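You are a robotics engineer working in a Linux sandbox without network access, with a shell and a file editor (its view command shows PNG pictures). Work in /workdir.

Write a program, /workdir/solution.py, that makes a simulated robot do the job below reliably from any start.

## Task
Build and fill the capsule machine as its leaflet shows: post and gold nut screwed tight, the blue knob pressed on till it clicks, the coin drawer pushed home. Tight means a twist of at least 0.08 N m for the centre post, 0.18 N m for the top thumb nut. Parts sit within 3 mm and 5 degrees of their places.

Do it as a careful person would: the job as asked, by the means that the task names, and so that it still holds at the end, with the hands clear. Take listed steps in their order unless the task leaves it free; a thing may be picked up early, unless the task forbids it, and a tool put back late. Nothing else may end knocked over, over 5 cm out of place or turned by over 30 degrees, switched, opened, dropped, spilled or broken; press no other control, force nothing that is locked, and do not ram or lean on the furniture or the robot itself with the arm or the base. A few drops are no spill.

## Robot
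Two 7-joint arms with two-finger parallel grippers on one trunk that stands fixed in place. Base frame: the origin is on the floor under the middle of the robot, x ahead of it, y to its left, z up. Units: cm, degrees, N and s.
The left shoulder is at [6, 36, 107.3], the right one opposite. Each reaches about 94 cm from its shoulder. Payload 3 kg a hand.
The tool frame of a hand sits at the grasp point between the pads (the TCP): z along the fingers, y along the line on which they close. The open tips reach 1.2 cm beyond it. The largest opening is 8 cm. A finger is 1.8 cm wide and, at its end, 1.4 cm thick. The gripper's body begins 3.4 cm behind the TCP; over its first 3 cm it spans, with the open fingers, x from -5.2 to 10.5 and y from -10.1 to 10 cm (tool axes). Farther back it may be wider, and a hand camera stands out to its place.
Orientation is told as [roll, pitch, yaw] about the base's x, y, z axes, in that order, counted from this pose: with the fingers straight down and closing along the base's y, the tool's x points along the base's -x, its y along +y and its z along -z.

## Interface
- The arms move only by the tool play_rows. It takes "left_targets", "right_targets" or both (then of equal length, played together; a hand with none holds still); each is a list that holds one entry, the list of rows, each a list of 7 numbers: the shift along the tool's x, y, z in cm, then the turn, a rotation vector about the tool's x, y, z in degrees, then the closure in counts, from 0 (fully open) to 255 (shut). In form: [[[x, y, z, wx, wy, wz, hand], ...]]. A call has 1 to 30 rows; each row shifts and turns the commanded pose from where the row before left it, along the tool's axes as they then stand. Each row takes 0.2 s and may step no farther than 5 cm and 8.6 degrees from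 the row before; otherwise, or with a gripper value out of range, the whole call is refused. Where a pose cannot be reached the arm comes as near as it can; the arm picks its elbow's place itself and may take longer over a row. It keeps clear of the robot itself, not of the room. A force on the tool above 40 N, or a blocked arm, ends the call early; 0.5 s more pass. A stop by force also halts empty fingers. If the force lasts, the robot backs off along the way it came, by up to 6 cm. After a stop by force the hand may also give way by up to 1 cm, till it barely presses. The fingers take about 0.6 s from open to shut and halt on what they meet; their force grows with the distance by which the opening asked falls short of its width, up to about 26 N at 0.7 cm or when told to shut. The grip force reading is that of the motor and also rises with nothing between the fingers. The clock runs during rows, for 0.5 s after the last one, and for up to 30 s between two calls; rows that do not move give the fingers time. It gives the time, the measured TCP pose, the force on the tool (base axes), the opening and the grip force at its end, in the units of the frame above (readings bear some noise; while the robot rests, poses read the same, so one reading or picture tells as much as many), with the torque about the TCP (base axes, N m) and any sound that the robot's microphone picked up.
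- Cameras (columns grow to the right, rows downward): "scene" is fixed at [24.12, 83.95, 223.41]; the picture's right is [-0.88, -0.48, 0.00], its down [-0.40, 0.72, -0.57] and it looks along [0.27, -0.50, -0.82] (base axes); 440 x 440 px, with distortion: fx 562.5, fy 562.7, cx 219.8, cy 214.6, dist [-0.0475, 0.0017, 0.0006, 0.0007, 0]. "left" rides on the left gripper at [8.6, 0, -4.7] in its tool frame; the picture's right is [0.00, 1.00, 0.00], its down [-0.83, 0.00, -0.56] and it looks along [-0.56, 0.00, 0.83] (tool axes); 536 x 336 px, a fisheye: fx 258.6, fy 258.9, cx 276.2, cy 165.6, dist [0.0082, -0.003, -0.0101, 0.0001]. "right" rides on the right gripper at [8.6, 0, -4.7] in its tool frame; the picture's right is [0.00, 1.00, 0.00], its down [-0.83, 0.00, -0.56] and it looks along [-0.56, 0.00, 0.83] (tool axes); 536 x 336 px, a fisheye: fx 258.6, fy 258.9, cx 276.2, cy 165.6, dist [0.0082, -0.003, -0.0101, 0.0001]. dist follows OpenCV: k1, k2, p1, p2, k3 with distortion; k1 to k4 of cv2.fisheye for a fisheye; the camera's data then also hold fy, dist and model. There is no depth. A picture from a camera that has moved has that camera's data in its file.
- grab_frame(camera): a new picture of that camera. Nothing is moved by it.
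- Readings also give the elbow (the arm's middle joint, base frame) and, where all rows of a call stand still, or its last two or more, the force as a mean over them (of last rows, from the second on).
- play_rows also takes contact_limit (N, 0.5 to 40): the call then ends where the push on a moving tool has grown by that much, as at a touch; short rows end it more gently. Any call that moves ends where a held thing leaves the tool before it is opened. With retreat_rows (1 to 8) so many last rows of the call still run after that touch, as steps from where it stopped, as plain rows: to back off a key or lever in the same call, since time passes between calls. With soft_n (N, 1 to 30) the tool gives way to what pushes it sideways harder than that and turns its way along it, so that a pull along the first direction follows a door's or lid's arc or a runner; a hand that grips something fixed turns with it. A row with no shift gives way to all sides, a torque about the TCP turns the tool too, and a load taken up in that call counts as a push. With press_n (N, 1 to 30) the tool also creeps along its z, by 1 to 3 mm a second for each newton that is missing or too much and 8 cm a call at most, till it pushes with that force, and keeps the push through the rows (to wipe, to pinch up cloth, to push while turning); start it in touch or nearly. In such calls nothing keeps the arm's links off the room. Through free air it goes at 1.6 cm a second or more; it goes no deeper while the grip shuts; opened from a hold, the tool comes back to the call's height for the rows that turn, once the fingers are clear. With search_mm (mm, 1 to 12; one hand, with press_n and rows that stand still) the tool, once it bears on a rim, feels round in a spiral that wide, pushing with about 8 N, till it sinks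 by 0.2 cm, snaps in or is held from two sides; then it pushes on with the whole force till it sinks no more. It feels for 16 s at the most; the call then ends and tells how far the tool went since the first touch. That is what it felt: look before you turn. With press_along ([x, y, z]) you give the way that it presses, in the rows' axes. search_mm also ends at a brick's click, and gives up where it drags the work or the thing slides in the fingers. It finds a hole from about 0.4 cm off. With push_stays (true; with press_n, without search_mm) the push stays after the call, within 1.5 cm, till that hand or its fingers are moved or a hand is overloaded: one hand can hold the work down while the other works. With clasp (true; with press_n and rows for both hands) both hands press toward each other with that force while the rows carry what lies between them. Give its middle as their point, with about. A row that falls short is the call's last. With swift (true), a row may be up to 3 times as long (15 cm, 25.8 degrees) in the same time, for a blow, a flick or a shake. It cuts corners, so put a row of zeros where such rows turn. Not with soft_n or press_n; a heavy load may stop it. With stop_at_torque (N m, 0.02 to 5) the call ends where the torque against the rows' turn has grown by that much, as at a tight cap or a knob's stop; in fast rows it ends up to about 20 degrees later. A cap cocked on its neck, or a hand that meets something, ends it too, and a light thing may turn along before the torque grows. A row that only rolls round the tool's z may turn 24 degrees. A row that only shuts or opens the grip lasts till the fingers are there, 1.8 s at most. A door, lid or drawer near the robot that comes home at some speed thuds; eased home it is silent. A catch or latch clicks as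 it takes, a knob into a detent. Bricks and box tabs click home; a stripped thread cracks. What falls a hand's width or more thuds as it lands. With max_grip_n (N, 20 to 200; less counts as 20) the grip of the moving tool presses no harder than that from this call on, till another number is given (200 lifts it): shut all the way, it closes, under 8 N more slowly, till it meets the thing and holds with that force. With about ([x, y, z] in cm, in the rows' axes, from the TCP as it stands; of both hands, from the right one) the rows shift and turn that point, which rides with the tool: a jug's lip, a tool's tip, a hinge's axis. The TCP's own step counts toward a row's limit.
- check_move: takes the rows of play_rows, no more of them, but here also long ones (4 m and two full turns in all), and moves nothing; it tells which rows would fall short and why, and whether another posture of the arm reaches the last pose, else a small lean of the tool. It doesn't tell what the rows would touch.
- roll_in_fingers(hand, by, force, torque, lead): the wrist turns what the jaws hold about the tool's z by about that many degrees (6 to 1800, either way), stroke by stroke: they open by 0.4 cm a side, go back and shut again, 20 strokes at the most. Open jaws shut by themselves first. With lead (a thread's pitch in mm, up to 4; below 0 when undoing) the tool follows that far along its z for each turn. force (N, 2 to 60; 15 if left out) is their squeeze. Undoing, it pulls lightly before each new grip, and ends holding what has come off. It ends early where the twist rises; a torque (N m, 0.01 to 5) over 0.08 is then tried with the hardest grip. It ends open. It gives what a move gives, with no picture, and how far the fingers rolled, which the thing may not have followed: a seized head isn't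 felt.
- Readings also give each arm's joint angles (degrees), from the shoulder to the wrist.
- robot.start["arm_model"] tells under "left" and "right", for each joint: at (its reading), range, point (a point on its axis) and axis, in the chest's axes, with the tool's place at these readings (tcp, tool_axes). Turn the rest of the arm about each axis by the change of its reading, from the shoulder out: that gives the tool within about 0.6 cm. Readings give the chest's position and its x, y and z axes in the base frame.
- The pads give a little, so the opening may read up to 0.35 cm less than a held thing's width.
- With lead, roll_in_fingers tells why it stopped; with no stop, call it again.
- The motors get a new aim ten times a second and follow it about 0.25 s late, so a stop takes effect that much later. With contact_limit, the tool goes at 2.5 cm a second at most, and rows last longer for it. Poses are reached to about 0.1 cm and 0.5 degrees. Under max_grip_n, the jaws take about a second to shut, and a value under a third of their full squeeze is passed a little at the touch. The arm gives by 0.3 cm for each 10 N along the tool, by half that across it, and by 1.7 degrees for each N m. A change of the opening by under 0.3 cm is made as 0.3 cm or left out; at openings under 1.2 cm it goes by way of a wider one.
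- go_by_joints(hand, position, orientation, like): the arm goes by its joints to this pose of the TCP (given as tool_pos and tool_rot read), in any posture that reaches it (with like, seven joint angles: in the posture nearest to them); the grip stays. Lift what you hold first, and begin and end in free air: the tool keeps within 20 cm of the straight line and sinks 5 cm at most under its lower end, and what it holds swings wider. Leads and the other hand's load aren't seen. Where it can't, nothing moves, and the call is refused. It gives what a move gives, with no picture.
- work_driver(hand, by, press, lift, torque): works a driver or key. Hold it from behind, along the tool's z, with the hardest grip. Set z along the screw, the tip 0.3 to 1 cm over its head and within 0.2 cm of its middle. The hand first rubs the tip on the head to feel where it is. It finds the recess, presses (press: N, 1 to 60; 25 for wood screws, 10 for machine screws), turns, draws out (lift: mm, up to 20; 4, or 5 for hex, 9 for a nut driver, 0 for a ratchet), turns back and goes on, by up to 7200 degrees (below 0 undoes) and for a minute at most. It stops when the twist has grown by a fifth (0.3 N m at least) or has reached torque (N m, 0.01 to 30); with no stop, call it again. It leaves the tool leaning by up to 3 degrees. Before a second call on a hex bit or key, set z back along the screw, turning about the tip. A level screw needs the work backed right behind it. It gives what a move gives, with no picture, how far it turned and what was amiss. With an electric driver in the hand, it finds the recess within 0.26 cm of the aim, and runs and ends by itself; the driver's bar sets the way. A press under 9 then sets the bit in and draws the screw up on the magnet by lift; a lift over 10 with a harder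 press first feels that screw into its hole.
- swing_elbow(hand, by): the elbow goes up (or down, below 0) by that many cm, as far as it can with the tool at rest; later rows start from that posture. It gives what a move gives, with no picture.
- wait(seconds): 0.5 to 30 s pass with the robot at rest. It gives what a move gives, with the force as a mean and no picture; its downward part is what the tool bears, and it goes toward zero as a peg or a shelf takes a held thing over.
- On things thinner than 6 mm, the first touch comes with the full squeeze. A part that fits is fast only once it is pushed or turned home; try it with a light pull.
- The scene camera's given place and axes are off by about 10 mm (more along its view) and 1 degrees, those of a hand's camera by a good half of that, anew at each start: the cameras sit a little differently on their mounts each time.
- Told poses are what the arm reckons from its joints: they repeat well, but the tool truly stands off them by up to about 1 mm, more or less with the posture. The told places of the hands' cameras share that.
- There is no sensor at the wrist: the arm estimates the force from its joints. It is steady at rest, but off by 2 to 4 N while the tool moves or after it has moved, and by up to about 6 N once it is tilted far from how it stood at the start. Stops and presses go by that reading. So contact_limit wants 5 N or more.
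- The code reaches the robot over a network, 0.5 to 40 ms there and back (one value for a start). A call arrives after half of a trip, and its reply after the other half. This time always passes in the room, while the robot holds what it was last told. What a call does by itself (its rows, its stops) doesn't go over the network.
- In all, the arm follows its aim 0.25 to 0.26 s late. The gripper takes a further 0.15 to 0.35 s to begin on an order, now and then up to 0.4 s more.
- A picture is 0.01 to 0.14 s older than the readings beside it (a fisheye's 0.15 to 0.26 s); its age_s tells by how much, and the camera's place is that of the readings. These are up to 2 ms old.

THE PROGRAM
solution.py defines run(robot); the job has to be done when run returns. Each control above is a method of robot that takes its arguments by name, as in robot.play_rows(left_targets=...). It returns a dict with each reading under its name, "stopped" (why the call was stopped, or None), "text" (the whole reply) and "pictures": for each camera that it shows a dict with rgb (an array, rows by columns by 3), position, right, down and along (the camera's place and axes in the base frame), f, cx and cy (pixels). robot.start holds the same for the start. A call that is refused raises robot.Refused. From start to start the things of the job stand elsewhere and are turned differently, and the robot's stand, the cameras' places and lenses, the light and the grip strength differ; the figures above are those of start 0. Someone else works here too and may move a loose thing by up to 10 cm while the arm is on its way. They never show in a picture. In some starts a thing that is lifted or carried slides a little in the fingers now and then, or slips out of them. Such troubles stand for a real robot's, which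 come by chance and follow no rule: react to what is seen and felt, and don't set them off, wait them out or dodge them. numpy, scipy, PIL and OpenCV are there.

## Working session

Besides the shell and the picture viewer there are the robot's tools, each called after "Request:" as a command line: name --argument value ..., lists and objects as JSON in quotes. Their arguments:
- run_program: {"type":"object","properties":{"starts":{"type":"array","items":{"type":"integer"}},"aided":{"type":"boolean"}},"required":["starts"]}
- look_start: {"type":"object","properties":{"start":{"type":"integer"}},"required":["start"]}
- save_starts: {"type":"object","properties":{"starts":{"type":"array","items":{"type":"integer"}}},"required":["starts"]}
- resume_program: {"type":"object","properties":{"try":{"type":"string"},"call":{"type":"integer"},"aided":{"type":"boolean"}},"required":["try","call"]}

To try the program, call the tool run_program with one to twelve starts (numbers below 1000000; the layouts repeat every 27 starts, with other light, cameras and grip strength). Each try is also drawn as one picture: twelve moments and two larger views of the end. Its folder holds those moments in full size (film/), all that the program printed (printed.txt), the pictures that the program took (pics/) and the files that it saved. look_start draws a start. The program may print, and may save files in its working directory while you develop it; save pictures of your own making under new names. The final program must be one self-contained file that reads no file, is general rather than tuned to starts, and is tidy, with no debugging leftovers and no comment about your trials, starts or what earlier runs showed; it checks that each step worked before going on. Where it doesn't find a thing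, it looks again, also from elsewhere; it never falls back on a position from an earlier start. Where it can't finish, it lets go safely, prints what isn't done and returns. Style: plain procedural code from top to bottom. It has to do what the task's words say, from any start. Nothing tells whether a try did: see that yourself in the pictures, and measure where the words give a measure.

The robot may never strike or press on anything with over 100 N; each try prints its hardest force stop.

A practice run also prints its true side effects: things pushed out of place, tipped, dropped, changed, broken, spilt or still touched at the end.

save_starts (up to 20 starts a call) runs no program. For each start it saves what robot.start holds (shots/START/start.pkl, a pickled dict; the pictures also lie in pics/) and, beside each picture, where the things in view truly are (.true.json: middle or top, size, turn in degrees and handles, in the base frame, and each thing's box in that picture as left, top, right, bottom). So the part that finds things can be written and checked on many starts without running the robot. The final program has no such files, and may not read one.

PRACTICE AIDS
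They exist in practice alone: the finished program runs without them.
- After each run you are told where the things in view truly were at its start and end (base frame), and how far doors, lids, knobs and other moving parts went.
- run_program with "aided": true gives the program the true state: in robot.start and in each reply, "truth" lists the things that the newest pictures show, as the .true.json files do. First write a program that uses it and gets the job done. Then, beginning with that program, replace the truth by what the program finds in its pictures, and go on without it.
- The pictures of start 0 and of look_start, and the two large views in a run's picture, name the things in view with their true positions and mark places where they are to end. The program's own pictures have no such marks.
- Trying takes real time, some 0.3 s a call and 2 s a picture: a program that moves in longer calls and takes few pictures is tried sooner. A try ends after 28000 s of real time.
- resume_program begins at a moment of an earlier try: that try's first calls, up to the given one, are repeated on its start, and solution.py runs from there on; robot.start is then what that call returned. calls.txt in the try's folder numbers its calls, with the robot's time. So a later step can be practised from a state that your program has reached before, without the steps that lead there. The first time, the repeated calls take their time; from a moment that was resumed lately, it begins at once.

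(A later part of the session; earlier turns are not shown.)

```bash
cd /workdir; ls; ls dev runs runs/014* ; wc -l dev/*.py; cat dev/base.py
```

```text
dev
pics
runs
shots
solution.py
start0
dev:
base.py
base1.pkl
base2.pkl
cal.pkl
e1.py
exp_lib.py
g1.py
g2.py
g3.py
geo.py
hv.py
mont.py
truth.py

runs:
002_start0
003_start0
004_start0
005_start0
006_start0
007_start0
008_start0
009_start0
010_start0
011_start0
012_start0
013_start0
014_start0

runs/014_start0:
calls.txt
d0.pkl
d0.png
d1.pkl
d1.png
d2.pkl
d2.png
film
film.png
k0.pkl
k0.png
k1.pkl
k1.png
k2.pkl
k2.png
k3.pkl
k3.png
log.txt
n0.pkl
n0.png
n1.pkl
n1.png
n2.pkl
n2.png
n3.pkl
n3.png
n4.pkl
n4.png
n5.pkl
n5.png
pics
printed.txt
solution.py
t0.pkl
t0.png
t1.pkl
t1.png
t2.pkl
t2.png
t3.pkl
t3.png
t4.pkl
t4.png
t5.pkl
t5.png
w0.pkl
w0.png
w1.pkl
w1.png
w2.pkl
w2.png
w3.pkl
w3.png
w4.pkl
w4.png
   40 dev/base.py
   59 dev/e1.py
  214 dev/exp_lib.py
   22 dev/g1.py
   10 dev/g2.py
   42 dev/g3.py
  115 dev/geo.py
   17 dev/hv.py
   11 dev/mont.py
    7 dev/truth.py
  537 total
import numpy as np, cv2, pickle
from scipy.spatial.transform import Rotation as Rot
DOWN = np.diag([-1.0, 1.0, -1.0])
S = {}
def rot(roll=0, pitch=0, yaw=0):
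    return Rot.from_euler('xyz', [roll, pitch, yaw], degrees=True).as_matrix() @ DOWN
def note(r):
    S['r'] = r
    return r
def pose(h):
    r = S['r']
    return np.array(r[h + '_tool_pos'], float), rot(*r[h + '_tool_rot'])
def rows_to(p0, R0, p1, R1, grip, step=4.5, turn=8.0):
    rv = Rot.from_matrix(R0.T @ R1).as_rotvec(degrees=True)
    n = max(1, int(np.ceil(max(np.linalg.norm(p1 - p0) / step, np.linalg.norm(rv) / turn))))
    out = []
    R = R0
    for i in range(n):
        out.append([*(R.T @ (p1 - p0) / n), *(rv / n), grip])
        R = R @ Rot.from_rotvec(rv / n, degrees=True).as_matrix()
    return [[float(v) for v in r] for r in out]
G = {'left': 0, 'right': 0}
def play(h, rows, **kw):
    for i in range(0, len(rows), 30):
        r = note(S['robot'].play_rows(**{h + '_targets': [rows[i:i + 30]]}, **kw))
        if r['stopped']:
            break
    return r
def move(h, p, R=None, step=4.5, **kw):
    p0, R0 = pose(h)
    return play(h, rows_to(p0, R0, np.array(p, float), R0 if R is None else R, G[h], step), **kw)
def snap(h, name):
    r = S['robot'].grab_frame(camera=h)
    pic = r['pictures'][h]
    pickle.dump((pic, {k: v for k, v in S['r'].items() if k not in('pictures',)}, r.get('truth')), open(name + '.pkl', 'wb'))
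    cv2.imwrite(name + '.png', pic['rgb'][..., ::-1])
    return pic
CAM = np.array([8.6, 0, -4.7]); AL = np.array([-0.563, 0, 0.8264])
def look_pose(target, dist, R):
    return np.array(target, float) - R @ (CAM + AL * dist)
```

```bash
cd /workdir; cat dev/geo.py; cat dev/g1.py; cat dev/g3.py; cat dev/mont.py dev/truth.py
```

```text
import numpy as np, cv2, pickle
from scipy.spatial.transform import Rotation as Rot
def load(path):
    pic,r,_=pickle.load(open(path,'rb'))
    R=np.array([pic['right'],pic['down'],pic['along']]).T
    U,_,Vt=np.linalg.svd(R)
    return dict(img=pic['rgb'].astype(np.float32),C=np.array(pic['position']),R=U@Vt,K=(pic['f'],pic['fy'],pic['cx'],pic['cy']),d=pic['dist'],r=r,name=path)
def cam(v,c):
    return v['C']+v['R']@c[:3], v['R']@Rot.from_rotvec(c[3:6],degrees=True).as_matrix()
def project(v,c,P):
    C,R=cam(v,c); q=(P-C)@R
    r=np.hypot(q[...,0],q[...,1])+1e-12; th=np.arctan2(r,q[...,2]); t2=th*th; k=v['d']
    s=th*(1+t2*(k[0]+t2*(k[1]+t2*(k[2]+t2*k[3]))))/r
    return np.stack([v['K'][0]*q[...,0]*s+v['K'][2],v['K'][1]*q[...,1]*s+v['K'][3]],-1)
def rays(v,c,uv):
    uv=np.asarray(uv,float); x=(uv[...,0]-v['K'][2])/v['K'][0]; y=(uv[...,1]-v['K'][3])/v['K'][1]
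    rd=np.hypot(x,y)+1e-12; th=rd.copy(); k=v['d']
    for _ in range(8):
        t2=th*th; th=rd/(1+t2*(k[0]+t2*(k[1]+t2*(k[2]+t2*k[3]))))
    C,R=cam(v,c)
    return C,np.stack([x/rd*np.sin(th),y/rd*np.sin(th),np.cos(th)],-1)@R.T
def line(a,b,n):
    a=np.array(a,float);b=np.array(b,float);t=(np.arange(n)+0.5)/n
    t=0.06+0.88*t
    return a+t[:,None]*(b-a),np.tile((b-a)/np.linalg.norm(b-a),(n,1))
def circle(x,y,z,r,n):
    a=np.arange(n)*2*np.pi/n
    return np.c_[x+r*np.cos(a),y+r*np.sin(a),z+0*a],np.c_[-np.sin(a),np.cos(a),0*a]
def sides(x,y,r,z0,z1,eye,n):
    d=np.array([eye[0]-x,eye[1]-y]);L=np.linalg.norm(d);a0=np.arctan2(d[1],d[0]);da=np.arccos(min(r/L,1))
    return [line([x+r*np.cos(a),y+r*np.sin(a),z0],[x+r*np.cos(a),y+r*np.sin(a),z1],n) for a in (a0+da,a0-da)]
def boxedges(lo,hi,n):
    out=[]
    for ax in range(3):
        o=[i for i in range(3) if i!=ax]
        for s in (lo,hi):
            for t in (lo,hi):
                a=[0]*3;a[o[0]]=s[o[0]];a[o[1]]=t[o[1]];b=list(a);a[ax]=lo[ax];b[ax]=hi[ax]
                out.append(line(a,b,n[ax]))
    return out
def hidden(P,eye,solids):
    D=eye-P; D=np.where(np.abs(D)<1e-9,1e-9,D); out=np.zeros(len(P),bool); e=0.03
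    for s in solids:
        if len(s)==2:
            t0=(np.array(s[0])+e-P)/D;t1=(np.array(s[1])-e-P)/D
            a=np.minimum(t0,t1).max(1);b=np.maximum(t0,t1).min(1)
        else:
            x,y,r,z0,z1=s; px=P[:,0]-x;py=P[:,1]-y
            A=D[:,0]**2+D[:,1]**2;B=px*D[:,0]+py*D[:,1];Cc=px*px+py*py-(r-e)**2
            q=B*B-A*Cc;sq=np.sqrt(np.maximum(q,0))
            t0=(z0+e-P[:,2])/D[:,2];t1=(z1-e-P[:,2])/D[:,2]
            a=np.maximum((-B-sq)/A,np.minimum(t0,t1));b=np.where(q>0,np.minimum((-B+sq)/A,np.maximum(t0,t1)),-1)
        out|=(a<b)&(b>0)&(a<1)
    return out
FM=np.zeros((336,536),np.uint8)
cv2.fillPoly(FM,[np.array([[95,336],[150,290],[140,275],[140,240],[200,240],[190,300],[150,336]]),np.array([[362,240],[420,240],[425,280],[480,336],[400,336],[360,305]])],1)
yy,xx=np.mgrid[:336,:536];FM[np.hypot(xx-276,yy-166)>262]=1;FM[:3]=1;FM[-3:]=1;FM[:,-3:]=1
def frame(p):
    return np.array([p['x'],p['y'],p['z']]),Rot.from_euler('z',p['yaw'],degrees=True).as_matrix()
def calv(p,v): return np.array([p.get(v['h']+str(i),0) for i in range(6)])
def pts(model,p,v,vis=False):
    o,R=frame(p);c=calv(p,v);eye=(cam(v,c)[0]-o)@R
    E,sol=model(p,eye)
    P=np.vstack([e[0] for e in E]);T=np.vstack([e[1] for e in E])
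    uv=project(v,c,P@R.T+o)
    if not vis: return uv
    t=project(v,c,(P+0.01*T)@R.T+o)-uv;t/=np.linalg.norm(t,axis=1)[:,None]+1e-12
    ok=~hidden(P,eye,sol)
    ij=np.round(uv).astype(int);ins=(ij[:,0]>=0)&(ij[:,0]<536)&(ij[:,1]>=0)&(ij[:,1]<336)
    ok&=ins;ok[ok]&=FM[ij[ok,1],ij[ok,0]]==0
    return uv,t,ok
def measure(v,uv,t,w):
    n=np.c_[-t[:,1],t[:,0]];s=np.arange(-w-1.5,w+1.51,0.5)
    prof=0
    for k in (-1.5,-0.5,0.5,1.5):
        q=(uv[:,None]+s[None,:,None]*n[:,None]+k*t[:,None]).astype(np.float32)
        prof=prof+cv2.remap(v['img'],q[...,0],q[...,1],cv2.INTER_CUBIC,borderMode=cv2.BORDER_REPLICATE)/4
    g=np.linalg.norm(prof[:,3:]+prof[:,2:-1]-prof[:,1:-2]-prof[:,:-3],axis=2)/2;ss=(s[3:]+s[:-3])/2
    pk=(g[:,1:-1]>=g[:,2:])&(g[:,1:-1]>g[:,:-2])
    sc=np.sqrt(g[:,1:-1])*pk*np.exp(-0.5*(ss[1:-1]/w)**2*2)
    i=sc.argmax(1)+1;k=np.arange(len(i));a,b,c=g[k,i-1],g[k,i],g[k,i+1]
    off=ss[i]+0.5*0.5*(a-c)/np.minimum(a-2*b+c,-1e-6)
    wt=np.clip((b-5)/20,0,1)*(sc.max(1)>0)
    return uv+off[:,None]*n,n,wt
def fit(model,p,free,views,ws=(8,5,3,2,1.5,1.5),prior={}):
    p=dict(p);p0=dict(p)
    for w in ws:
        M=[]
        for v in views:
            uv,t,ok=pts(model,p,v,True)
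            M.append((ok,*measure(v,uv[ok],t[ok],w)) if ok.any() else None)
        def res(p): return np.concatenate([((pts(model,p,v)[m[0]]-m[1])*m[2]).sum(1) for v,m in zip(views,M) if m])
        wt=np.concatenate([m[3] for m in M if m]);r=res(p)
        J=np.stack([(res({**p,k:p.get(k,0)+1e-3})-r)/1e-3 for k in free],1)
        x=np.zeros(len(free));L=np.array([0.3/prior.get(k,3)**2 for k in free]);d0=np.array([p.get(k,0)-p0.get(k,0) for k in free])
        for _ in range(8):
            e=r+J@x;W=wt/(1+(e/(0.25*w))**2)
            x=np.linalg.solve((J*W[:,None]).T@J+np.diag(L),-(J*W[:,None]).T@r-L*d0)
        for k,d in zip(free,x):p[k]=p.get(k,0)+d
    e=r+J@x;print('med res %.3f n %d'%(np.median(abs(e[wt>0.3])),(wt>0.3).sum()))
    return p
def overlay(model,p,views,size=560,cols=3,out='/workdir/pics/m.png'):
    ims=[]
    for v in views:
        uv,t,ok=pts(model,p,v,True);uv=uv[ok]
        c=(uv.min(0)+uv.max(0))/2;h=(uv.max(0)-uv.min(0)).max()/2+8;s=size/2/h
        A=np.array([[-s,0,size/2+s*c[0]],[0,-s,size/2+s*c[1]]])
        im=cv2.warpAffine(v['img'],A,(size,size),flags=cv2.INTER_CUBIC).clip(0,255).astype(np.uint8)[...,::-1].copy()
        for q in uv@A[:,:2].T+A[:,2]: cv2.circle(im,tuple(np.round(q*16).astype(int)),16,(0,255,0) if p.get('col',1) else (255,0,255),-1,cv2.LINE_AA,4)
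        ims.append(im)
    while len(ims)%cols:ims.append(ims[0]*0)
    cv2.imwrite(out,np.vstack([np.hstack(ims[i:i+cols]) for i in range(0,len(ims),cols)]))
def V(n,run='005_start0'):
    v=load(f'/workdir/runs/{run}/{n}.pkl');v['h']=n[0];return v
def pr(p): print({k:round(float(x),3) for k,x in p.items()})
from geo import *
def base(p,eye):
    a,H,f,w,h=p['a'],p['H'],p['f'],p['w'],p['h']
    B=[([-p['a2'],-a,0],[p['a3'],a,H]),([f,-w,0],[-p['a2']+0.1,w,h]),([p['lip'],p['la'],p['lz0']],[f+0.1,p['lb'],p['lz']])]
    E=boxedges(*B[0],(14,14,6))[:8]+[e for i,e in enumerate(boxedges(*B[1],(6,14,5))) if i not in (5,7,10,11)]+[e for i,e in enumerate(boxedges(*B[2],(3,5,1))) if i in (1,3,4,6)]
    E+=[circle(0,0,H,p['rr'],60),circle(0,0,p['az'],p['ar'],8),circle(p['px'],p['py'],p['pz'],p['pr'],12)]+sides(0,0,p['ar'],H,p['az'],eye,4)+sides(0,0,p['sr'],p['az']+0.3,p['sz'],eye,2)+sides(p['px'],p['py'],p['pr'],h,p['pz'],eye,2)
    c=[(p['c0'],p['c2']),(p['c0'],p['c3']),(p['c1'],p['c3']),(p['c1'],p['c2'])]
    E+=[line([*c[i],h],[*c[i-1],h],5) for i in range(4)]
    c=[(-p['y0'],p['y1']),(-p['y0'],p['y2']),(p['y0'],p['y2']),(p['y0'],p['y1'])]
    if eye[0]<-8: E+=[line([-p['a2']-0.02,*c[i]],[-p['a2']-0.02,*c[i-1]],8 if i%2==0 else 3) for i in range(4)]
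    else: E+=[line([0,0,1],[0,1,1],22)]
    if eye[0]<f-1: E+=[line([f,p['s0'],p['lz']+0.1],[f,p['s0'],p['sz1']],3),line([f,p['s1'],p['lz']+0.1],[f,p['s1'],p['sz1']],3),line([f,p['s0'],p['sz1']],[f,p['s1'],p['sz1']],5)]
    else: E+=[line([0,0,1],[0,1,1],11)]
    return E,B+[(0,0,p['ar'],H,p['az'])]
p=dict(x=78.13,y=-5.87,z=74,yaw=6,a=6.7,a2=6.7,a3=6.7,H=6.8,f=-11.5,w=6.2,h=4,lip=-13,la=-5.4,lb=-1.2,lz0=0.3,lz=0.6,rr=5.9,az=8.6,ar=0.6,sr=0.3,sz=9.55,px=-9.2,py=-3.3,pz=5,pr=0.4,c0=-10.8,c1=-7,c2=1.5,c3=5.4,y0=5.5,y1=4.5,y2=6.3,s0=-5.4,s1=-1.2,sz1=2.6)
if __name__=='__main__':
    vs=[V('r%d'%i) for i in range(10)]
    cal=['r%d'%i for i in range(6)]
    p=fit(base,p,cal+['x','y','yaw'],vs,ws=(14,10,8,5))
    p=fit(base,p,cal+['x','y','yaw','H','f','w','h','rr','lip'],vs,ws=(8,5,5,3))
    pr(p);pickle.dump(p,open('base1.pkl','wb'))
    overlay(base,p,[vs[i] for i in (1,5,6,7,8,9)],640)
from geo import *
from g1 import base
pb=pickle.load(open('base2.pkl','rb'))
vs=[V('l%d'%i) for i in (13,14,0,1,2,10,12)]
cal=['l%d'%i for i in range(6)]
p=fit(base,pb,cal,vs,ws=(14,10,8,5,3,2));p=fit(base,p,cal+['x','y','z','yaw'],vs,ws=(3,2,1.5)); pr({k:p[k] for k in cal+['x','y','z','yaw']})
C={k:p[k] for k in cal+['r%d'%i for i in range(6)]};C['z']=p['z']
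pickle.dump(C,open('cal.pkl','wb'))
def wheel(p,eye):
    E=[circle(0,0,p['h'],p['R'],48),circle(0,0,0,p['R'],48),circle(0,0,p['H'],p['hr'],20),circle(0,0,p['H'],p['hi'],16)]+sides(0,0,p['hr'],p['h'],p['H'],eye,3)
    for s in (-1,1):
        for t in (-1,1): E.append(circle(s*p['d'],t*p['d'],p['h'],p['pr'],16))
    return E,[(0,0,p['R'],0,p['h']),(0,0,p['hr'],0,p['H'])]
def lid(p,eye):
    E=[circle(0,0,p['h'],p['R'],48),circle(0,0,p['h0'],p['R'],48),circle(0,0,p['H'],p['hr'],20),circle(0,0,p['H'],p['hi'],16),circle(0,0,p['hb'],p['hr'],20)]+sides(0,0,p['hr'],p['hb'],p['H'],eye,3)
    return E,[(0,0,p['R'],p['h0'],p['h']),(0,0,p['hr'],0,p['H'])]
def cyl(p,eye):
    return [circle(0,0,p['H'],p['R'],24),circle(0,0,0,p['R'],24)]+sides(0,0,p['R'],0,p['H'],eye,4),[(0,0,p['R'],0,p['H'])]
def tube(p,eye):
    return [circle(0,0,p['H'],p['R'],60),circle(0,0,p['H'],p['Ri'],60)],[]
def drawer(p,eye):
    B=[([p['b0'],-p['w'],0],[p['b1'],p['w'],p['H']]),([p['h0'],-p['hw'],p['hz0']],[p['b0']+0.1,p['hw'],p['hz1']])]
    c=[(p['b0']+p['t'],p['t']-p['w']),(p['b0']+p['t'],p['w']-p['t']),(p['b1']-p['t'],p['w']-p['t']),(p['b1']-p['t'],p['t']-p['w'])]
    return boxedges(*B[0],(8,8,4))+[e for i,e in enumerate(boxedges(*B[1],(5,3,3))) if i not in (5,7,10,11)]+[line([*c[i],p['H']],[*c[i-1],p['H']],6) for i in range(4)],B
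def post(p,eye):
    B=([-p['w'],-p['w'],0],[p['w'],p['w'],p['h']])
    return boxedges(*B,(6,6,3))+[circle(0,0,p['sz'],p['sr'],12),circle(0,0,p['H'],p['rr'],8)]+sides(0,0,p['sr'],p['h'],p['sz'],eye,5)+sides(0,0,p['rr'],p['sz'],p['H'],eye,10),[B,(0,0,p['sr'],0,p['sz']),(0,0,p['rr'],0,p['H'])]
if __name__=='__main__':
  ims=[]
  for m,q,names,fix in [(wheel,dict(x=71.7,y=11,yaw=10,R=5.3,h=1.2,H=2.5,hr=1.2,hi=0.65,d=2.4,pr=1.45),'l0 l1 l2 r2 r4 r8',''),
   (lid,dict(x=82.6,y=-22.2,yaw=0,R=6,h=0.9,h0=0.5,H=3.9,hr=1.2,hi=0.4,hb=2.3),'r13 r14 r15 r1','yaw'),
   (cyl,dict(x=64.6,y=-19.3,yaw=0,R=1.35,H=1.3),'r10 r11 r6 r7 r5','yaw'),
   (cyl,dict(x=88.9,y=8.4,yaw=0,R=1.5,H=1.8),'l10 l11 l12','yaw'),
   (cyl,dict(x=78.5,y=36,yaw=0,R=1.6,H=1.8),'l8 l9 l6','yaw'),
   (tube,dict(x=78.6,y=23.7,yaw=0,R=5.8,Ri=5.5,H=7.2),'l6 l7 l9','yaw'),
   (drawer,dict(x=66.7,y=26.6,yaw=10,b0=-1.3,b1=3.7,w=2.05,H=1.9,h0=-3.7,hw=0.5,hz0=0.3,hz1=1.7,t=0.3),'l3 l4 l5','b1'),
   (post,dict(x=90.3,y=23.6,yaw=-2,w=2.2,h=2,sz=4.5,sr=0.8,rr=0.3,H=9.4),'l12 l11 l6 l7','')]:
    vs=[V(n) for n in names.split()]
    r=fit(m,{**C,**q},[k for k in q if k not in fix.split()],vs,ws=(4,3,3,2,2,1.5),prior={k:0.3 for k in q if k!='yaw'})
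    print(m.__name__);pr({k:r[k] for k in q})
    overlay(m,dict(r,col=m!=drawer),vs[:2],440,2);ims.append(cv2.imread('/workdir/pics/m.png'))
  cv2.imwrite('/workdir/pics/m.png',np.vstack([np.hstack(ims[i:i+2]) for i in range(0,8,2)]))
import sys,cv2,numpy as np
# usage: mont.py scale cols flip files...
s=float(sys.argv[1]); c=int(sys.argv[2]); fl=int(sys.argv[3])
ims=[cv2.imread(f) for f in sys.argv[4:]]
if fl: ims=[i[::-1,::-1] for i in ims]
ims=[cv2.resize(i,None,fx=s,fy=s,interpolation=cv2.INTER_CUBIC) for i in ims]
H=max(i.shape[0] for i in ims);W=max(i.shape[1] for i in ims)
ims=[cv2.copyMakeBorder(i,0,H-i.shape[0],0,W-i.shape[1],cv2.BORDER_CONSTANT) for i in ims]
for i,f in zip(ims,sys.argv[4:]): cv2.putText(i,f.split('/')[-1],(5,15),0,0.5,(0,255,255),1)
while len(ims)%c: ims.append(ims[0]*0)
cv2.imwrite('/workdir/pics/m.png',np.vstack([np.hstack(ims[i:i+c]) for i in range(0,len(ims),c)]))
import json,numpy as np
def things(i):
    seen={}
    for c in ['scene','left','right']:
        for t in json.load(open(f'/workdir/shots/{i}/pics/000_{c}.true.json'))['things']:
            seen[(t['name'],tuple(t['centre']))]=t
    return list(seen.values())
```

```bash
cd /workdir; cat dev/e1.py; sed -n 150,214p dev/exp_lib.py; cat runs/014_start0/log.txt | tail -60; tail -45 runs/014_start0/calls.txt
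```

```text
def vturn(h,a,n,**kw):
    R=pose(h)[1];w=R.T@[0,0,-a/n]
    return play(h,[[0,0,0,*w.tolist(),G[h]]]*n,**kw)
def UP(az,t=45): return Rz(az)@rot(0,-t,0)@Rz(180)
def search(h,n=6,mm=3,d=(0,0,-1)):
    return show(play(h,[[0,0,0,0,0,0,G[h]]]*3,press_n=n,search_mm=mm,press_along=(pose(h)[1].T@d).tolist()),h,'search')
def roll(h,by,f,t,lead=1):
    t0=S['r']['t']
    r=note(S['robot'].roll_in_fingers(hand=h,by=by,force=f,torque=t,lead=lead))
    log('roll',f,t,round(r['t']-t0,1),r['text'].split('fingers rolled')[1].replace('\n',' | '),r[h+'_tool_pos'],r[h+'_tool_rot'],r['stopped']);return r
def run(robot):
    S['robot'] = robot; note(robot.start)
    h='left'
    G['right']=0;grip(h,4.0)
    B=np.array([72.15,-2.9,74]);P=B+[0,0,11.8];R=UP(-25)
    move(h,P+[-6,3,9],R);go(h,P-4*R[:,2],R);go(h,P,R,step=1);grip(h,0);vturn(h,20,6);T('centre post');grip(h,4);move(h,P-6*R[:,2],R)
    # tube
    R=UP(-10,40);off=Rz(-10)@[0,-5.65,6.6];t=np.array([78.65,23.65,74])
    move(h,[66,3,97]);move(h,t+off+[0,0,10],R);view(h,'t0');grip(h,2.5);go(h,t+off+[0,0,3]);view(h,'t1');show(go(h,t+off,step=1),h);show(grip(h,0),h,'tube');view(h,'t2');T('tube')
    move(h,t+off+[0,0,18.5]);R=UP(-28,40);off=Rz(-28)@[0,-5.65,6.6];move(h,B+off+[0,0,18.5],R);view(h,'t3');go(h,B+off+[0,0,11],R);go(h,B+off+[0,0,7.5],R);view(h,'t4');T('tube','base')
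    show(move(h,B+off+[0,0,5.7],step=0.3,contact_limit=6),h,'down')
    if pose(h)[0][2]>74+12.85: search(h)
    grip(h,1.6);move(h,pose(h)[0]+[0,0,9]);view(h,'t5');T('tube','base');move(h,[62,25,98],UP(-10))
    # lid
    h='right';c=np.array([82.58,-22.23,74]);move(h,c+[0,0,12],rot(0,0,10));grip(h,4.5);go(h,c+[0,0,3.55]);show(grip(h,0),h,'lid');view(h,'d0')
    move(h,c+[-3,0,22.5]);go(h,B+[0,0,21.6],rot(0,0,20));view(h,'d1');T('lid')
    show(move(h,B+[0,0,15.6],step=0.5,contact_limit=6),h,'down')
    if pose(h)[0][2]>74+16.2: search(h)
    T('lid');grip(h,4.5);up(h,100);view(h,'d2');move(h,[55,-30,100],rot());T('lid','base')
    # nut
    h='left';c=np.array([88.92,8.3,74]);R=UP(-18,40)
    show(move(h,c+[-2,0.6,12],R),h);grip(h,5);view(h,'n0');show(go(h,c+[0,0,4]),h);view(h,'n1');show(go(h,c+[0,0,1.6],step=0.5,contact_limit=8),h);show(grip(h,0),h,'nut');view(h,'n2');T('nut')
    move(h,c+[-1,3,4]);move(h,c+[-5,5,21]);go(h,B+[0,0,19.6],UP(-28,40));view(h,'n3');T('nut')
    show(move(h,B+[0,0,17.6],step=0.2,contact_limit=6),h,'down');T('nut')
    if pose(h)[0][2]>74+18.8: search(h);T('nut')
    grip(h,5);move(h,B+[0,0,25]);view(h,'n4');T('nut')
    go(h,B+[0,0,24],rot(0,0,-140));go(h,B+[0,0,18.2],step=1)
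    for i in range(3):
        r=roll(h,1200,60,0.22);T('nut','base')
        if r['stopped']:break
    G[h]=100;move(h,B+[0,0,25]);view(h,'n5')
    # knob
    c=np.array([78.55,36,74]);R=UP(50,45)
    R=UP(-25,45)
    move(h,[70,25,99],rot(0,0,-90));move(h,c+[0,0,16],rot(0,0,-90));grip(h,5);go(h,c+[0,0,1.4],step=2);show(grip(h,0),h,'knob');move(h,c+[0,0,16]);c=np.array([70,14,74]);move(h,c+[0,0,16]);go(h,c+[0,0,1.45]);grip(h,5);up(h,85)
    move(h,c+[0,0,10],UP(-10));view(h,'k0');go(h,c+[0,0,1.6],step=2);show(grip(h,0),h,'knob');view(h,'k1')
    pin=B+Rz(-1)@[-9.35,-3.3,0];move(h,c+[-6,0,9]);move(h,pin+[-4,0,9],UP(-1));go(h,pin+[0,0,7.2]);view(h,'k2')
    show(move(h,pin+[0,0,5.3],step=0.2,contact_limit=6),h,'down');T('knob','base')
    for f in (8,14,20):
        show(play(h,[[0,0,0,0,0,0,G[h]]]*6,press_n=f,press_along=(pose(h)[1].T@[0,0,-1]).tolist()),h,'press');T('knob')
    grip(h,5);move(h,pin+[-3,0,11]);view(h,'k3');T('knob','base')
    # drawer
    c=np.array([66.75,26.55,74]);hd=Rz(10)@[-2.7,0,1.6]
    move(h,c+[-4,0,12],UP(10));grip(h,3.5);view(h,'w0');go(h,c+hd,step=2);show(grip(h,0),h,'drawer');view(h,'w1')
    up(h,80);s=lambda u,z:B+Rz(-1)@[u,-3.3,z]
    move(h,s(-20,6),UP(-1));go(h,s(-18.3,2.0),step=2);view(h,'w2');T('drawer')
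    show(move(h,s(-12.5,2.0),step=0.3,contact_limit=6),h,'in');T('drawer','base');view(h,'w3')
    show(move(h,s(-12,2.0),step=0.2,contact_limit=10),h,'in');T('drawer','base')
    grip(h,3.5);move(h,s(-18,8));view(h,'w4')
        ims.append(im)
    while len(ims)%cols:ims.append(ims[0]*0)
    cv2.imwrite(out,np.vstack([np.hstack(ims[i:i+cols]) for i in range(0,len(ims),cols)]))
def base(p,eye):
    a,H,f,w,h=p['a'],p['H'],p['f'],p['w'],p['h']
    B=[([-p['a2'],-a,0],[p['a3'],a,H]),([f,-w,0],[-p['a2']+0.1,w,h]),([p['lip'],p['la'],p['lz0']],[f+0.1,p['lb'],p['lz']])]
    E=boxedges(*B[0],(14,14,6))[:8]+[e for i,e in enumerate(boxedges(*B[1],(6,14,5))) if i not in (5,7,10,11)]+[e for i,e in enumerate(boxedges(*B[2],(3,5,1))) if i in (1,3,4,6)]
    E+=[circle(0,0,H,p['rr'],60),circle(0,0,p['az'],p['ar'],8),circle(p['px'],p['py'],p['pz'],p['pr'],12)]+sides(0,0,p['ar'],H,p['az'],eye,4)+sides(0,0,p['sr'],p['az']+0.3,p['sz'],eye,2)+sides(p['px'],p['py'],p['pr'],h,p['pz'],eye,2)
    c=[(p['c0'],p['c2']),(p['c0'],p['c3']),(p['c1'],p['c3']),(p['c1'],p['c2'])]
    E+=[line([*c[i],h],[*c[i-1],h],5) for i in range(4)]
    c=[(-p['y0'],p['y1']),(-p['y0'],p['y2']),(p['y0'],p['y2']),(p['y0'],p['y1'])]
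    if eye[0]<-8: E+=[line([-p['a2']-0.02,*c[i]],[-p['a2']-0.02,*c[i-1]],8 if i%2==0 else 3) for i in range(4)]
    else: E+=[line([0,0,1],[0,1,1],22)]
    if eye[0]<f-1: E+=[line([f,p['s0'],p['lz']+0.1],[f,p['s0'],p['sz1']],3),line([f,p['s1'],p['lz']+0.1],[f,p['s1'],p['sz1']],3),line([f,p['s0'],p['sz1']],[f,p['s1'],p['sz1']],5)]
    else: E+=[line([0,0,1],[0,1,1],11)]
    return E,B+[(0,0,p['ar'],H,p['az'])]
def wheel(p,eye):
    E=[circle(0,0,p['h'],p['R'],48),circle(0,0,0,p['R'],48),circle(0,0,p['H'],p['hr'],20),circle(0,0,p['H'],p['hi'],16)]+sides(0,0,p['hr'],p['h'],p['H'],eye,3)
    for s in (-1,1):
        for t in (-1,1): E.append(circle(s*p['d'],t*p['d'],p['h'],p['pr'],16))
    return E,[(0,0,p['R'],0,p['h']),(0,0,p['hr'],0,p['H'])]
def lid(p,eye):
    E=[circle(0,0,p['h'],p['R'],48),circle(0,0,p['h0'],p['R'],48),circle(0,0,p['H'],p['hr'],20),circle(0,0,p['H'],p['hi'],16),circle(0,0,p['hb'],p['hr'],20)]+sides(0,0,p['hr'],p['hb'],p['H'],eye,3)
    return E,[(0,0,p['R'],p['h0'],p['h']),(0,0,p['hr'],0,p['H'])]
def cyl(p,eye):
    return [circle(0,0,p['H'],p['R'],24),circle(0,0,0,p['R'],24)]+sides(0,0,p['R'],0,p['H'],eye,4),[(0,0,p['R'],0,p['H'])]
def tube(p,eye):
    return [circle(0,0,p['H'],p['R'],60),circle(0,0,p['H'],p['Ri'],60)],[]
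def drawer(p,eye):
    B=[([p['b0'],-p['w'],0],[p['b1'],p['w'],p['H']]),([p['h0'],-p['hw'],p['hz0']],[p['b0']+0.1,p['hw'],p['hz1']])]
    c=[(p['b0']+p['t'],p['t']-p['w']),(p['b0']+p['t'],p['w']-p['t']),(p['b1']-p['t'],p['w']-p['t']),(p['b1']-p['t'],p['t']-p['w'])]
    return boxedges(*B[0],(8,8,4))+[e for i,e in enumerate(boxedges(*B[1],(5,3,3))) if i not in (5,7,10,11)]+[line([*c[i],p['H']],[*c[i-1],p['H']],6) for i in range(4)],B
def post(p,eye):
    B=([-p['w'],-p['w'],0],[p['w'],p['w'],p['h']])
    return boxedges(*B,(6,6,3))+[circle(0,0,p['sz'],p['sr'],12),circle(0,0,p['H'],p['rr'],8)]+sides(0,0,p['sr'],p['h'],p['sz'],eye,5)+sides(0,0,p['rr'],p['sz'],p['H'],eye,10),[B,(0,0,p['sr'],0,p['sz']),(0,0,p['rr'],0,p['H'])]
PB={'x': 78.06, 'y': -5.942, 'z': 74.101, 'yaw': 5.964, 'a': 6.631, 'a2': 6.674, 'a3': 6.7, 'H': 6.656, 'f': -11.535, 'w': 6.164, 'h': 3.967, 'lip': -12.945, 'la': -5.43, 'lb': -1.172, 'lz0': 0.0, 'lz': 0.158, 'rr': 6.003, 'az': 8.377, 'ar': 0.59, 'sr': 0.296, 'sz': 9.55, 'px': -9.373, 'py': -3.289, 'pz': 4.847, 'pr': 0.374, 'c0': -10.738, 'c1': -7.006, 'c2': 1.333, 'c3': 5.295, 'y0': 5.509, 'y1': 4.307, 'y2': 6.335, 's0': -5.387, 's1': -1.162, 'sz1': 2.394, 'r0': -0.334, 'r1': -0.543, 'r2': -0.905, 'r3': -0.858, 'r4': 0.207, 'r5': -0.066}
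CAL={'l0': -0.32, 'l1': -0.132, 'l2': 0.221, 'l3': -0.088, 'l4': 0.194, 'l5': -0.439, 'r0': -0.334, 'r1': -0.543, 'r2': -0.905, 'r3': -0.858, 'r4': 0.207, 'r5': -0.066, 'z': 74.018}
PB.update(CAL)

LOG=open('log.txt','w')
def log(*a): print(*a,file=LOG,flush=True)
def show(r,h,tag=''):
    extra=[l for l in r['text'].split('\n') if not l.startswith(('left','right','chest','t:'))]
    log(tag,'t',r['t'],r[h+'_tool_pos'],r[h+'_tool_rot'],'F',r[h+'_ft_force'],'M',r[h+'_moment'],'w',r[h+'_width'],r[h+'_grip_force'],extra or '')
    return r
def grip(h,w,n=1,**kw):
    G[h]=int(round(255*(1-w/8)))
    return play(h,[[0,0,0,0,0,0,G[h]]]*n,**kw)
def go(h,p,R=None,**kw):
    r=move(h,p,R,**kw)
    if not r['stopped'] and np.linalg.norm(pose(h)[0]-p)>0.06: r=move(h,p,R,**kw)
    return r
def T(*names):
    r=S['robot'].grab_frame(camera='scene')
    log('TRUTH',[(t['name'],t['centre'],t['yaw'],t['tilt']) for t in r['truth'] if any(n in t['name'] for n in names)])
def view(h,name):
    note(S['robot'].wait(seconds=0.5))
    v=load(snap(h,name));v['h']=h[0];return v
def findbase(h,x,y,yaw,name):
    p=fit(base,{**PB,'x':x,'y':y,'yaw':yaw,'z':74.1 if h=='right' else 74.02},['x','y','yaw'],[view(h,name)],ws=(10,6,4,2,1.5))
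    log('base',h,round(p['x'],2),round(p['y'],2),round(p['yaw'],2))
    return np.array([p['x'],p['y'],74.0]),p['yaw']
def Rz(a): return Rot.from_euler('z',a,degrees=True).as_matrix()
def up(h,z): 
    p=pose(h)[0];return move(h,[p[0],p[1],z])
TRUTH [('centre post', [72.1, -2.8, 87.0], -101.0, 0)]
 t 586.6 [77.66, 18.17, 80.5] [0.0, 39.8, 170.2] F [-1.9, 1.9, 3.7] M [-0.16, -0.16, -0.13] w 2.55 0.1 ['stops so far: 3, the hardest at 40 N']
tube t 587.7 [77.66, 18.14, 80.54] [0.0, 39.8, 170.2] F [-0.3, 2.4, 3.6] M [-0.14, -0.03, -0.09] w 0.32 25.5 ['stops so far: 3, the hardest at 40 N']
TRUTH [('hopper tube', [78.8, 23.6, 77.6], -92.0, 0)]
TRUTH [('capsule machine base', [69.0, -2.8, 78.8], -90.0, 0), ('hopper tube', [72.3, -3.1, 85.0], -111.0, 1)]
down t 598.8 [69.5, -7.93, 87.7] [-0.1, 39.7, 151.8] F [-2.0, 2.7, 3.1] M [0.16, -0.12, 0.01] w 0.32 26.1 ['stops so far: 3, the hardest at 40 N', "stopped in row 4 (left hand): the force on the tool changed by as much as was asked; the commanded pose now lies on the row's line, as far along as the tool got"]
search t 602.6 [69.36, -7.8, 86.56] [0.1, 40.4, 153.2] F [-0.6, 3.3, 1.6] M [-0.03, -0.21, -0.12] w 0.32 26.1 ['the left tool went since the first touch: [-0.11, 0.19, -1.07]', 'stops so far: 3, the hardest at 40 N', 'stopped in row 3 (left hand): it sank and bears again, or is held from two sides; the commanded pose is now the measured one']
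TRUTH [('capsule machine base', [69.0, -2.8, 78.8], -90.0, 0), ('hopper tube', [72.1, -2.9, 83.6], -109.0, 0)]
lid t 612.5 [82.55, -22.27, 77.53] [-0.1, 0.0, 10.0] F [0.5, 1.4, -0.1] M [-0.13, 0.05, 0.02] w 2.49 25.9 ['stops so far: 3, the hardest at 40 N']
TRUTH [('hopper lid', [72.2, -2.8, 94.0], -85.0, 0)]
down t 621.5 [72.12, -2.85, 90.03] [-0.1, 0.0, 20.4] F [0.2, 0.2, -0.7] M [0.05, 0.1, 0.06] w 2.49 25.9 ['stops so far: 3, the hardest at 40 N', "stopped in row 12 (right hand): the force on the tool changed by as much as was asked; the commanded pose now lies on the row's line, as far along as the tool got"]
TRUTH [('hopper lid', [72.2, -2.8, 88.5], -85.0, 0)]
TRUTH [('capsule machine base', [69.0, -2.8, 78.8], -90.0, 0), ('hopper lid', [72.2, -2.8, 88.4], -85.0, 0)]
 t 630.4 [86.9, 9.02, 85.98] [0.0, 39.9, 162.2] F [-1.0, 3.3, 2.3] M [-0.19, -0.11, -0.16] w 1.62 0.0 ['stops so far: 3, the hardest at 40 N']
 t 634.7 [88.9, 8.21, 77.78] [0.0, 39.9, 161.9] F [-1.6, 1.9, 2.0] M [-0.12, -0.1, -0.04] w 5.02 0.0 ['stops so far: 3, the hardest at 40 N']
 t 637.9 [88.86, 8.28, 75.6] [0.0, 39.9, 161.9] F [-1.4, 2.2, 1.7] M [-0.05, -0.14, -0.03] w 5.02 0.0 ['stops so far: 3, the hardest at 40 N']
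nut t 639.5 [88.86, 8.28, 75.59] [0.0, 39.9, 161.9] F [-1.0, 2.1, 1.5] M [-0.04, -0.12, -0.04] w 2.9 25.9 ['stops so far: 3, the hardest at 40 N']
TRUTH [('top thumb nut', [88.8, 8.3, 74.9], -67.0, 0)]
TRUTH [('top thumb nut', [72.1, -3.0, 93.0], -77.0, 0)]
down t 650.5 [72.12, -2.88, 92.58] [0.0, 40.1, 152.0] F [0.0, 3.0, 1.2] M [-0.16, -0.07, -0.16] w 2.9 25.9 ['stops so far: 3, the hardest at 40 N', "stopped in row 9 (left hand): the force on the tool changed by as much as was asked; the commanded pose now lies on the row's line, as far along as the tool got"]
TRUTH [('top thumb nut', [72.1, -2.9, 91.9], -77.0, 0)]
TRUTH [('top thumb nut', [72.1, -2.9, 91.9], -77.0, 0)]
roll 60 0.22 69.0 : 1000.0 | strokes: 7 [72.14, -2.89, 92.05] [-0.6, -0.4, 119.7] None
TRUTH [('capsule machine base', [69.0, -2.9, 78.8], -90.0, 0), ('top thumb nut', [72.1, -2.9, 91.6], 4.0, 0)]
roll 60 0.22 67.1 : 890.0 | strokes: 6 [72.1, -2.86, 91.79] [-0.2, 0.2, 129.3] None
TRUTH [('capsule machine base', [69.0, -2.9, 78.8], -90.0, 0), ('top thumb nut', [72.1, -2.9, 91.4], -163.0, 0)]
roll 60 0.22 39.0 : 286.0 | strokes: 4 | stopped: the twist at the wrist rose to the torque asked for [72.13, -2.85, 91.7] [0.4, 0.6, -127.8] the twist at the wrist rose to the torque asked for
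TRUTH [('capsule machine base', [69.0, -2.9, 78.8], -90.0, 0), ('top thumb nut', [72.1, -2.9, 91.3], -113.0, 0)]
knob t 842.6 [79.2, 36.24, 78.16] [2.4, 3.1, -88.9] F [-0.9, 1.4, -0.9] M [-0.12, -0.18, -0.03] w 0.0 20.3 ['stops so far: 4, the hardest at 47 N']
knob t 857.4 [70.05, 13.95, 75.61] [-0.1, 45.0, 169.9] F [-1.9, 2.1, 2.6] M [0.05, -0.04, -0.12] w 0.0 17.9 ['stops so far: 4, the hardest at 47 N']
down t 865.5 [62.74, -6.05, 80.49] [0.3, 44.8, 179.3] F [-1.3, 0.8, 1.6] M [0.08, -0.11, 0.02] w 0.0 17.8 ['stops so far: 4, the hardest at 47 N', "stopped in row 7 (left hand): the force on the tool changed by as much as was asked; the commanded pose now lies on the row's line, as far along as the tool got"]
TRUTH [('capsule machine base', [69.0, -2.9, 78.8], -90.0, 0), ('turn knob', [78.5, 36.0, 74.9], -74.0, 0)]
press t 867.3 [62.76, -6.06, 80.49] [0.3, 45.0, 179.3] F [-3.3, 2.9, 9.8] M [0.1, -0.1, 0.01] w 0.0 17.7 ['stops so far: 4, the hardest at 47 N']
TRUTH [('turn knob', [78.5, 36.0, 74.9], -74.0, 0)]
press t 869.0 [62.76, -6.06, 80.49] [0.4, 45.1, 179.3] F [-4.0, 4.0, 13.5] M [0.11, -0.09, 0.02] w 0.0 17.7 ['stops so far: 4, the hardest at 47 N']
TRUTH [('turn knob', [78.5, 36.0, 74.9], -74.0, 0)]
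press t 870.7 [62.75, -6.06, 80.48] [0.4, 45.3, 179.4] F [-6.0, 6.0, 21.0] M [0.13, -0.08, 0.02] w 0.0 17.9 ['stops so far: 4, the hardest at 47 N']
TRUTH [('turn knob', [78.5, 36.0, 74.9], -74.0, 0)]
TRUTH [('capsule machine base', [69.0, -2.9, 78.8], -90.0, 0), ('turn knob', [78.5, 36.0, 74.9], -74.0, 0)]
drawer t 881.3 [64.13, 26.14, 76.16] [0.4, 44.7, -169.9] F [-1.7, 0.2, 3.4] M [0.0, -0.15, -0.07] w 1.13 25.4 ['stops so far: 5, the hardest at 47 N']
TRUTH [('coin drawer', [56.5, -6.0, 75.0], -91.0, 1)]
in t 889.0 [53.89, -5.98, 76.21] [0.0, 44.9, 178.7] F [-1.2, 1.1, 2.7] M [0.18, 0.0, -0.12] w 1.13 25.8 ['stops so far: 5, the hardest at 47 N', "stopped in row 3 (left hand): the force on the tool changed by as much as was asked; the commanded pose now lies on the row's line, as far along as the tool got"]
TRUTH [('capsule machine base', [71.0, -7.3, 78.8], -62.0, 0), ('coin drawer', [56.7, -6.0, 75.0], -91.0, 0)]
in t 892.2 [54.83, -6.11, 76.22] [0.1, 44.8, 178.8] F [-1.7, 0.8, 2.5] M [-0.04, -0.08, -0.15] w 1.13 26.0 ['stops so far: 5, the hardest at 47 N', "stopped in row 8 (left hand): the force on the tool changed by as much as was asked; the commanded pose now lies on the row's line, as far along as the tool got"]
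TRUTH [('capsule machine base', [71.9, -7.4, 78.8], -62.0, 0), ('coin drawer', [57.6, -6.2, 75.0], -91.0, 0)]
305 858.4 s grab_frame
306 859.5 s play_rows
307 861.0 s play_rows
308 861.9 s play_rows
309 862.6 s play_rows
310 863.6 s wait
311 863.6 s grab_frame
312 865.5 s play_rows
313 865.5 s grab_frame
314 867.3 s play_rows
315 867.3 s grab_frame
316 869.0 s play_rows
317 869.0 s grab_frame
318 870.7 s play_rows
319 870.7 s grab_frame
320 872.4 s play_rows
321 873.3 s play_rows
322 874.3 s wait
323 874.3 s grab_frame
324 874.3 s grab_frame
325 876.4 s play_rows
326 877.3 s play_rows
327 878.3 s wait
328 878.3 s grab_frame
329 880.2 s play_rows
330 881.3 s play_rows
331 882.3 s wait
332 882.3 s grab_frame
333 883.1 s play_rows
334 885.2 s play_rows
335 886.3 s play_rows
336 887.0 s play_rows
337 888.0 s wait
338 888.0 s grab_frame
339 888.0 s grab_frame
340 889.0 s play_rows
341 889.0 s grab_frame
342 890.0 s wait
343 890.0 s grab_frame
344 892.2 s play_rows
345 892.2 s grab_frame
346 893.3 s play_rows
347 894.4 s play_rows
348 895.4 s wait
349 895.4 s grab_frame
```

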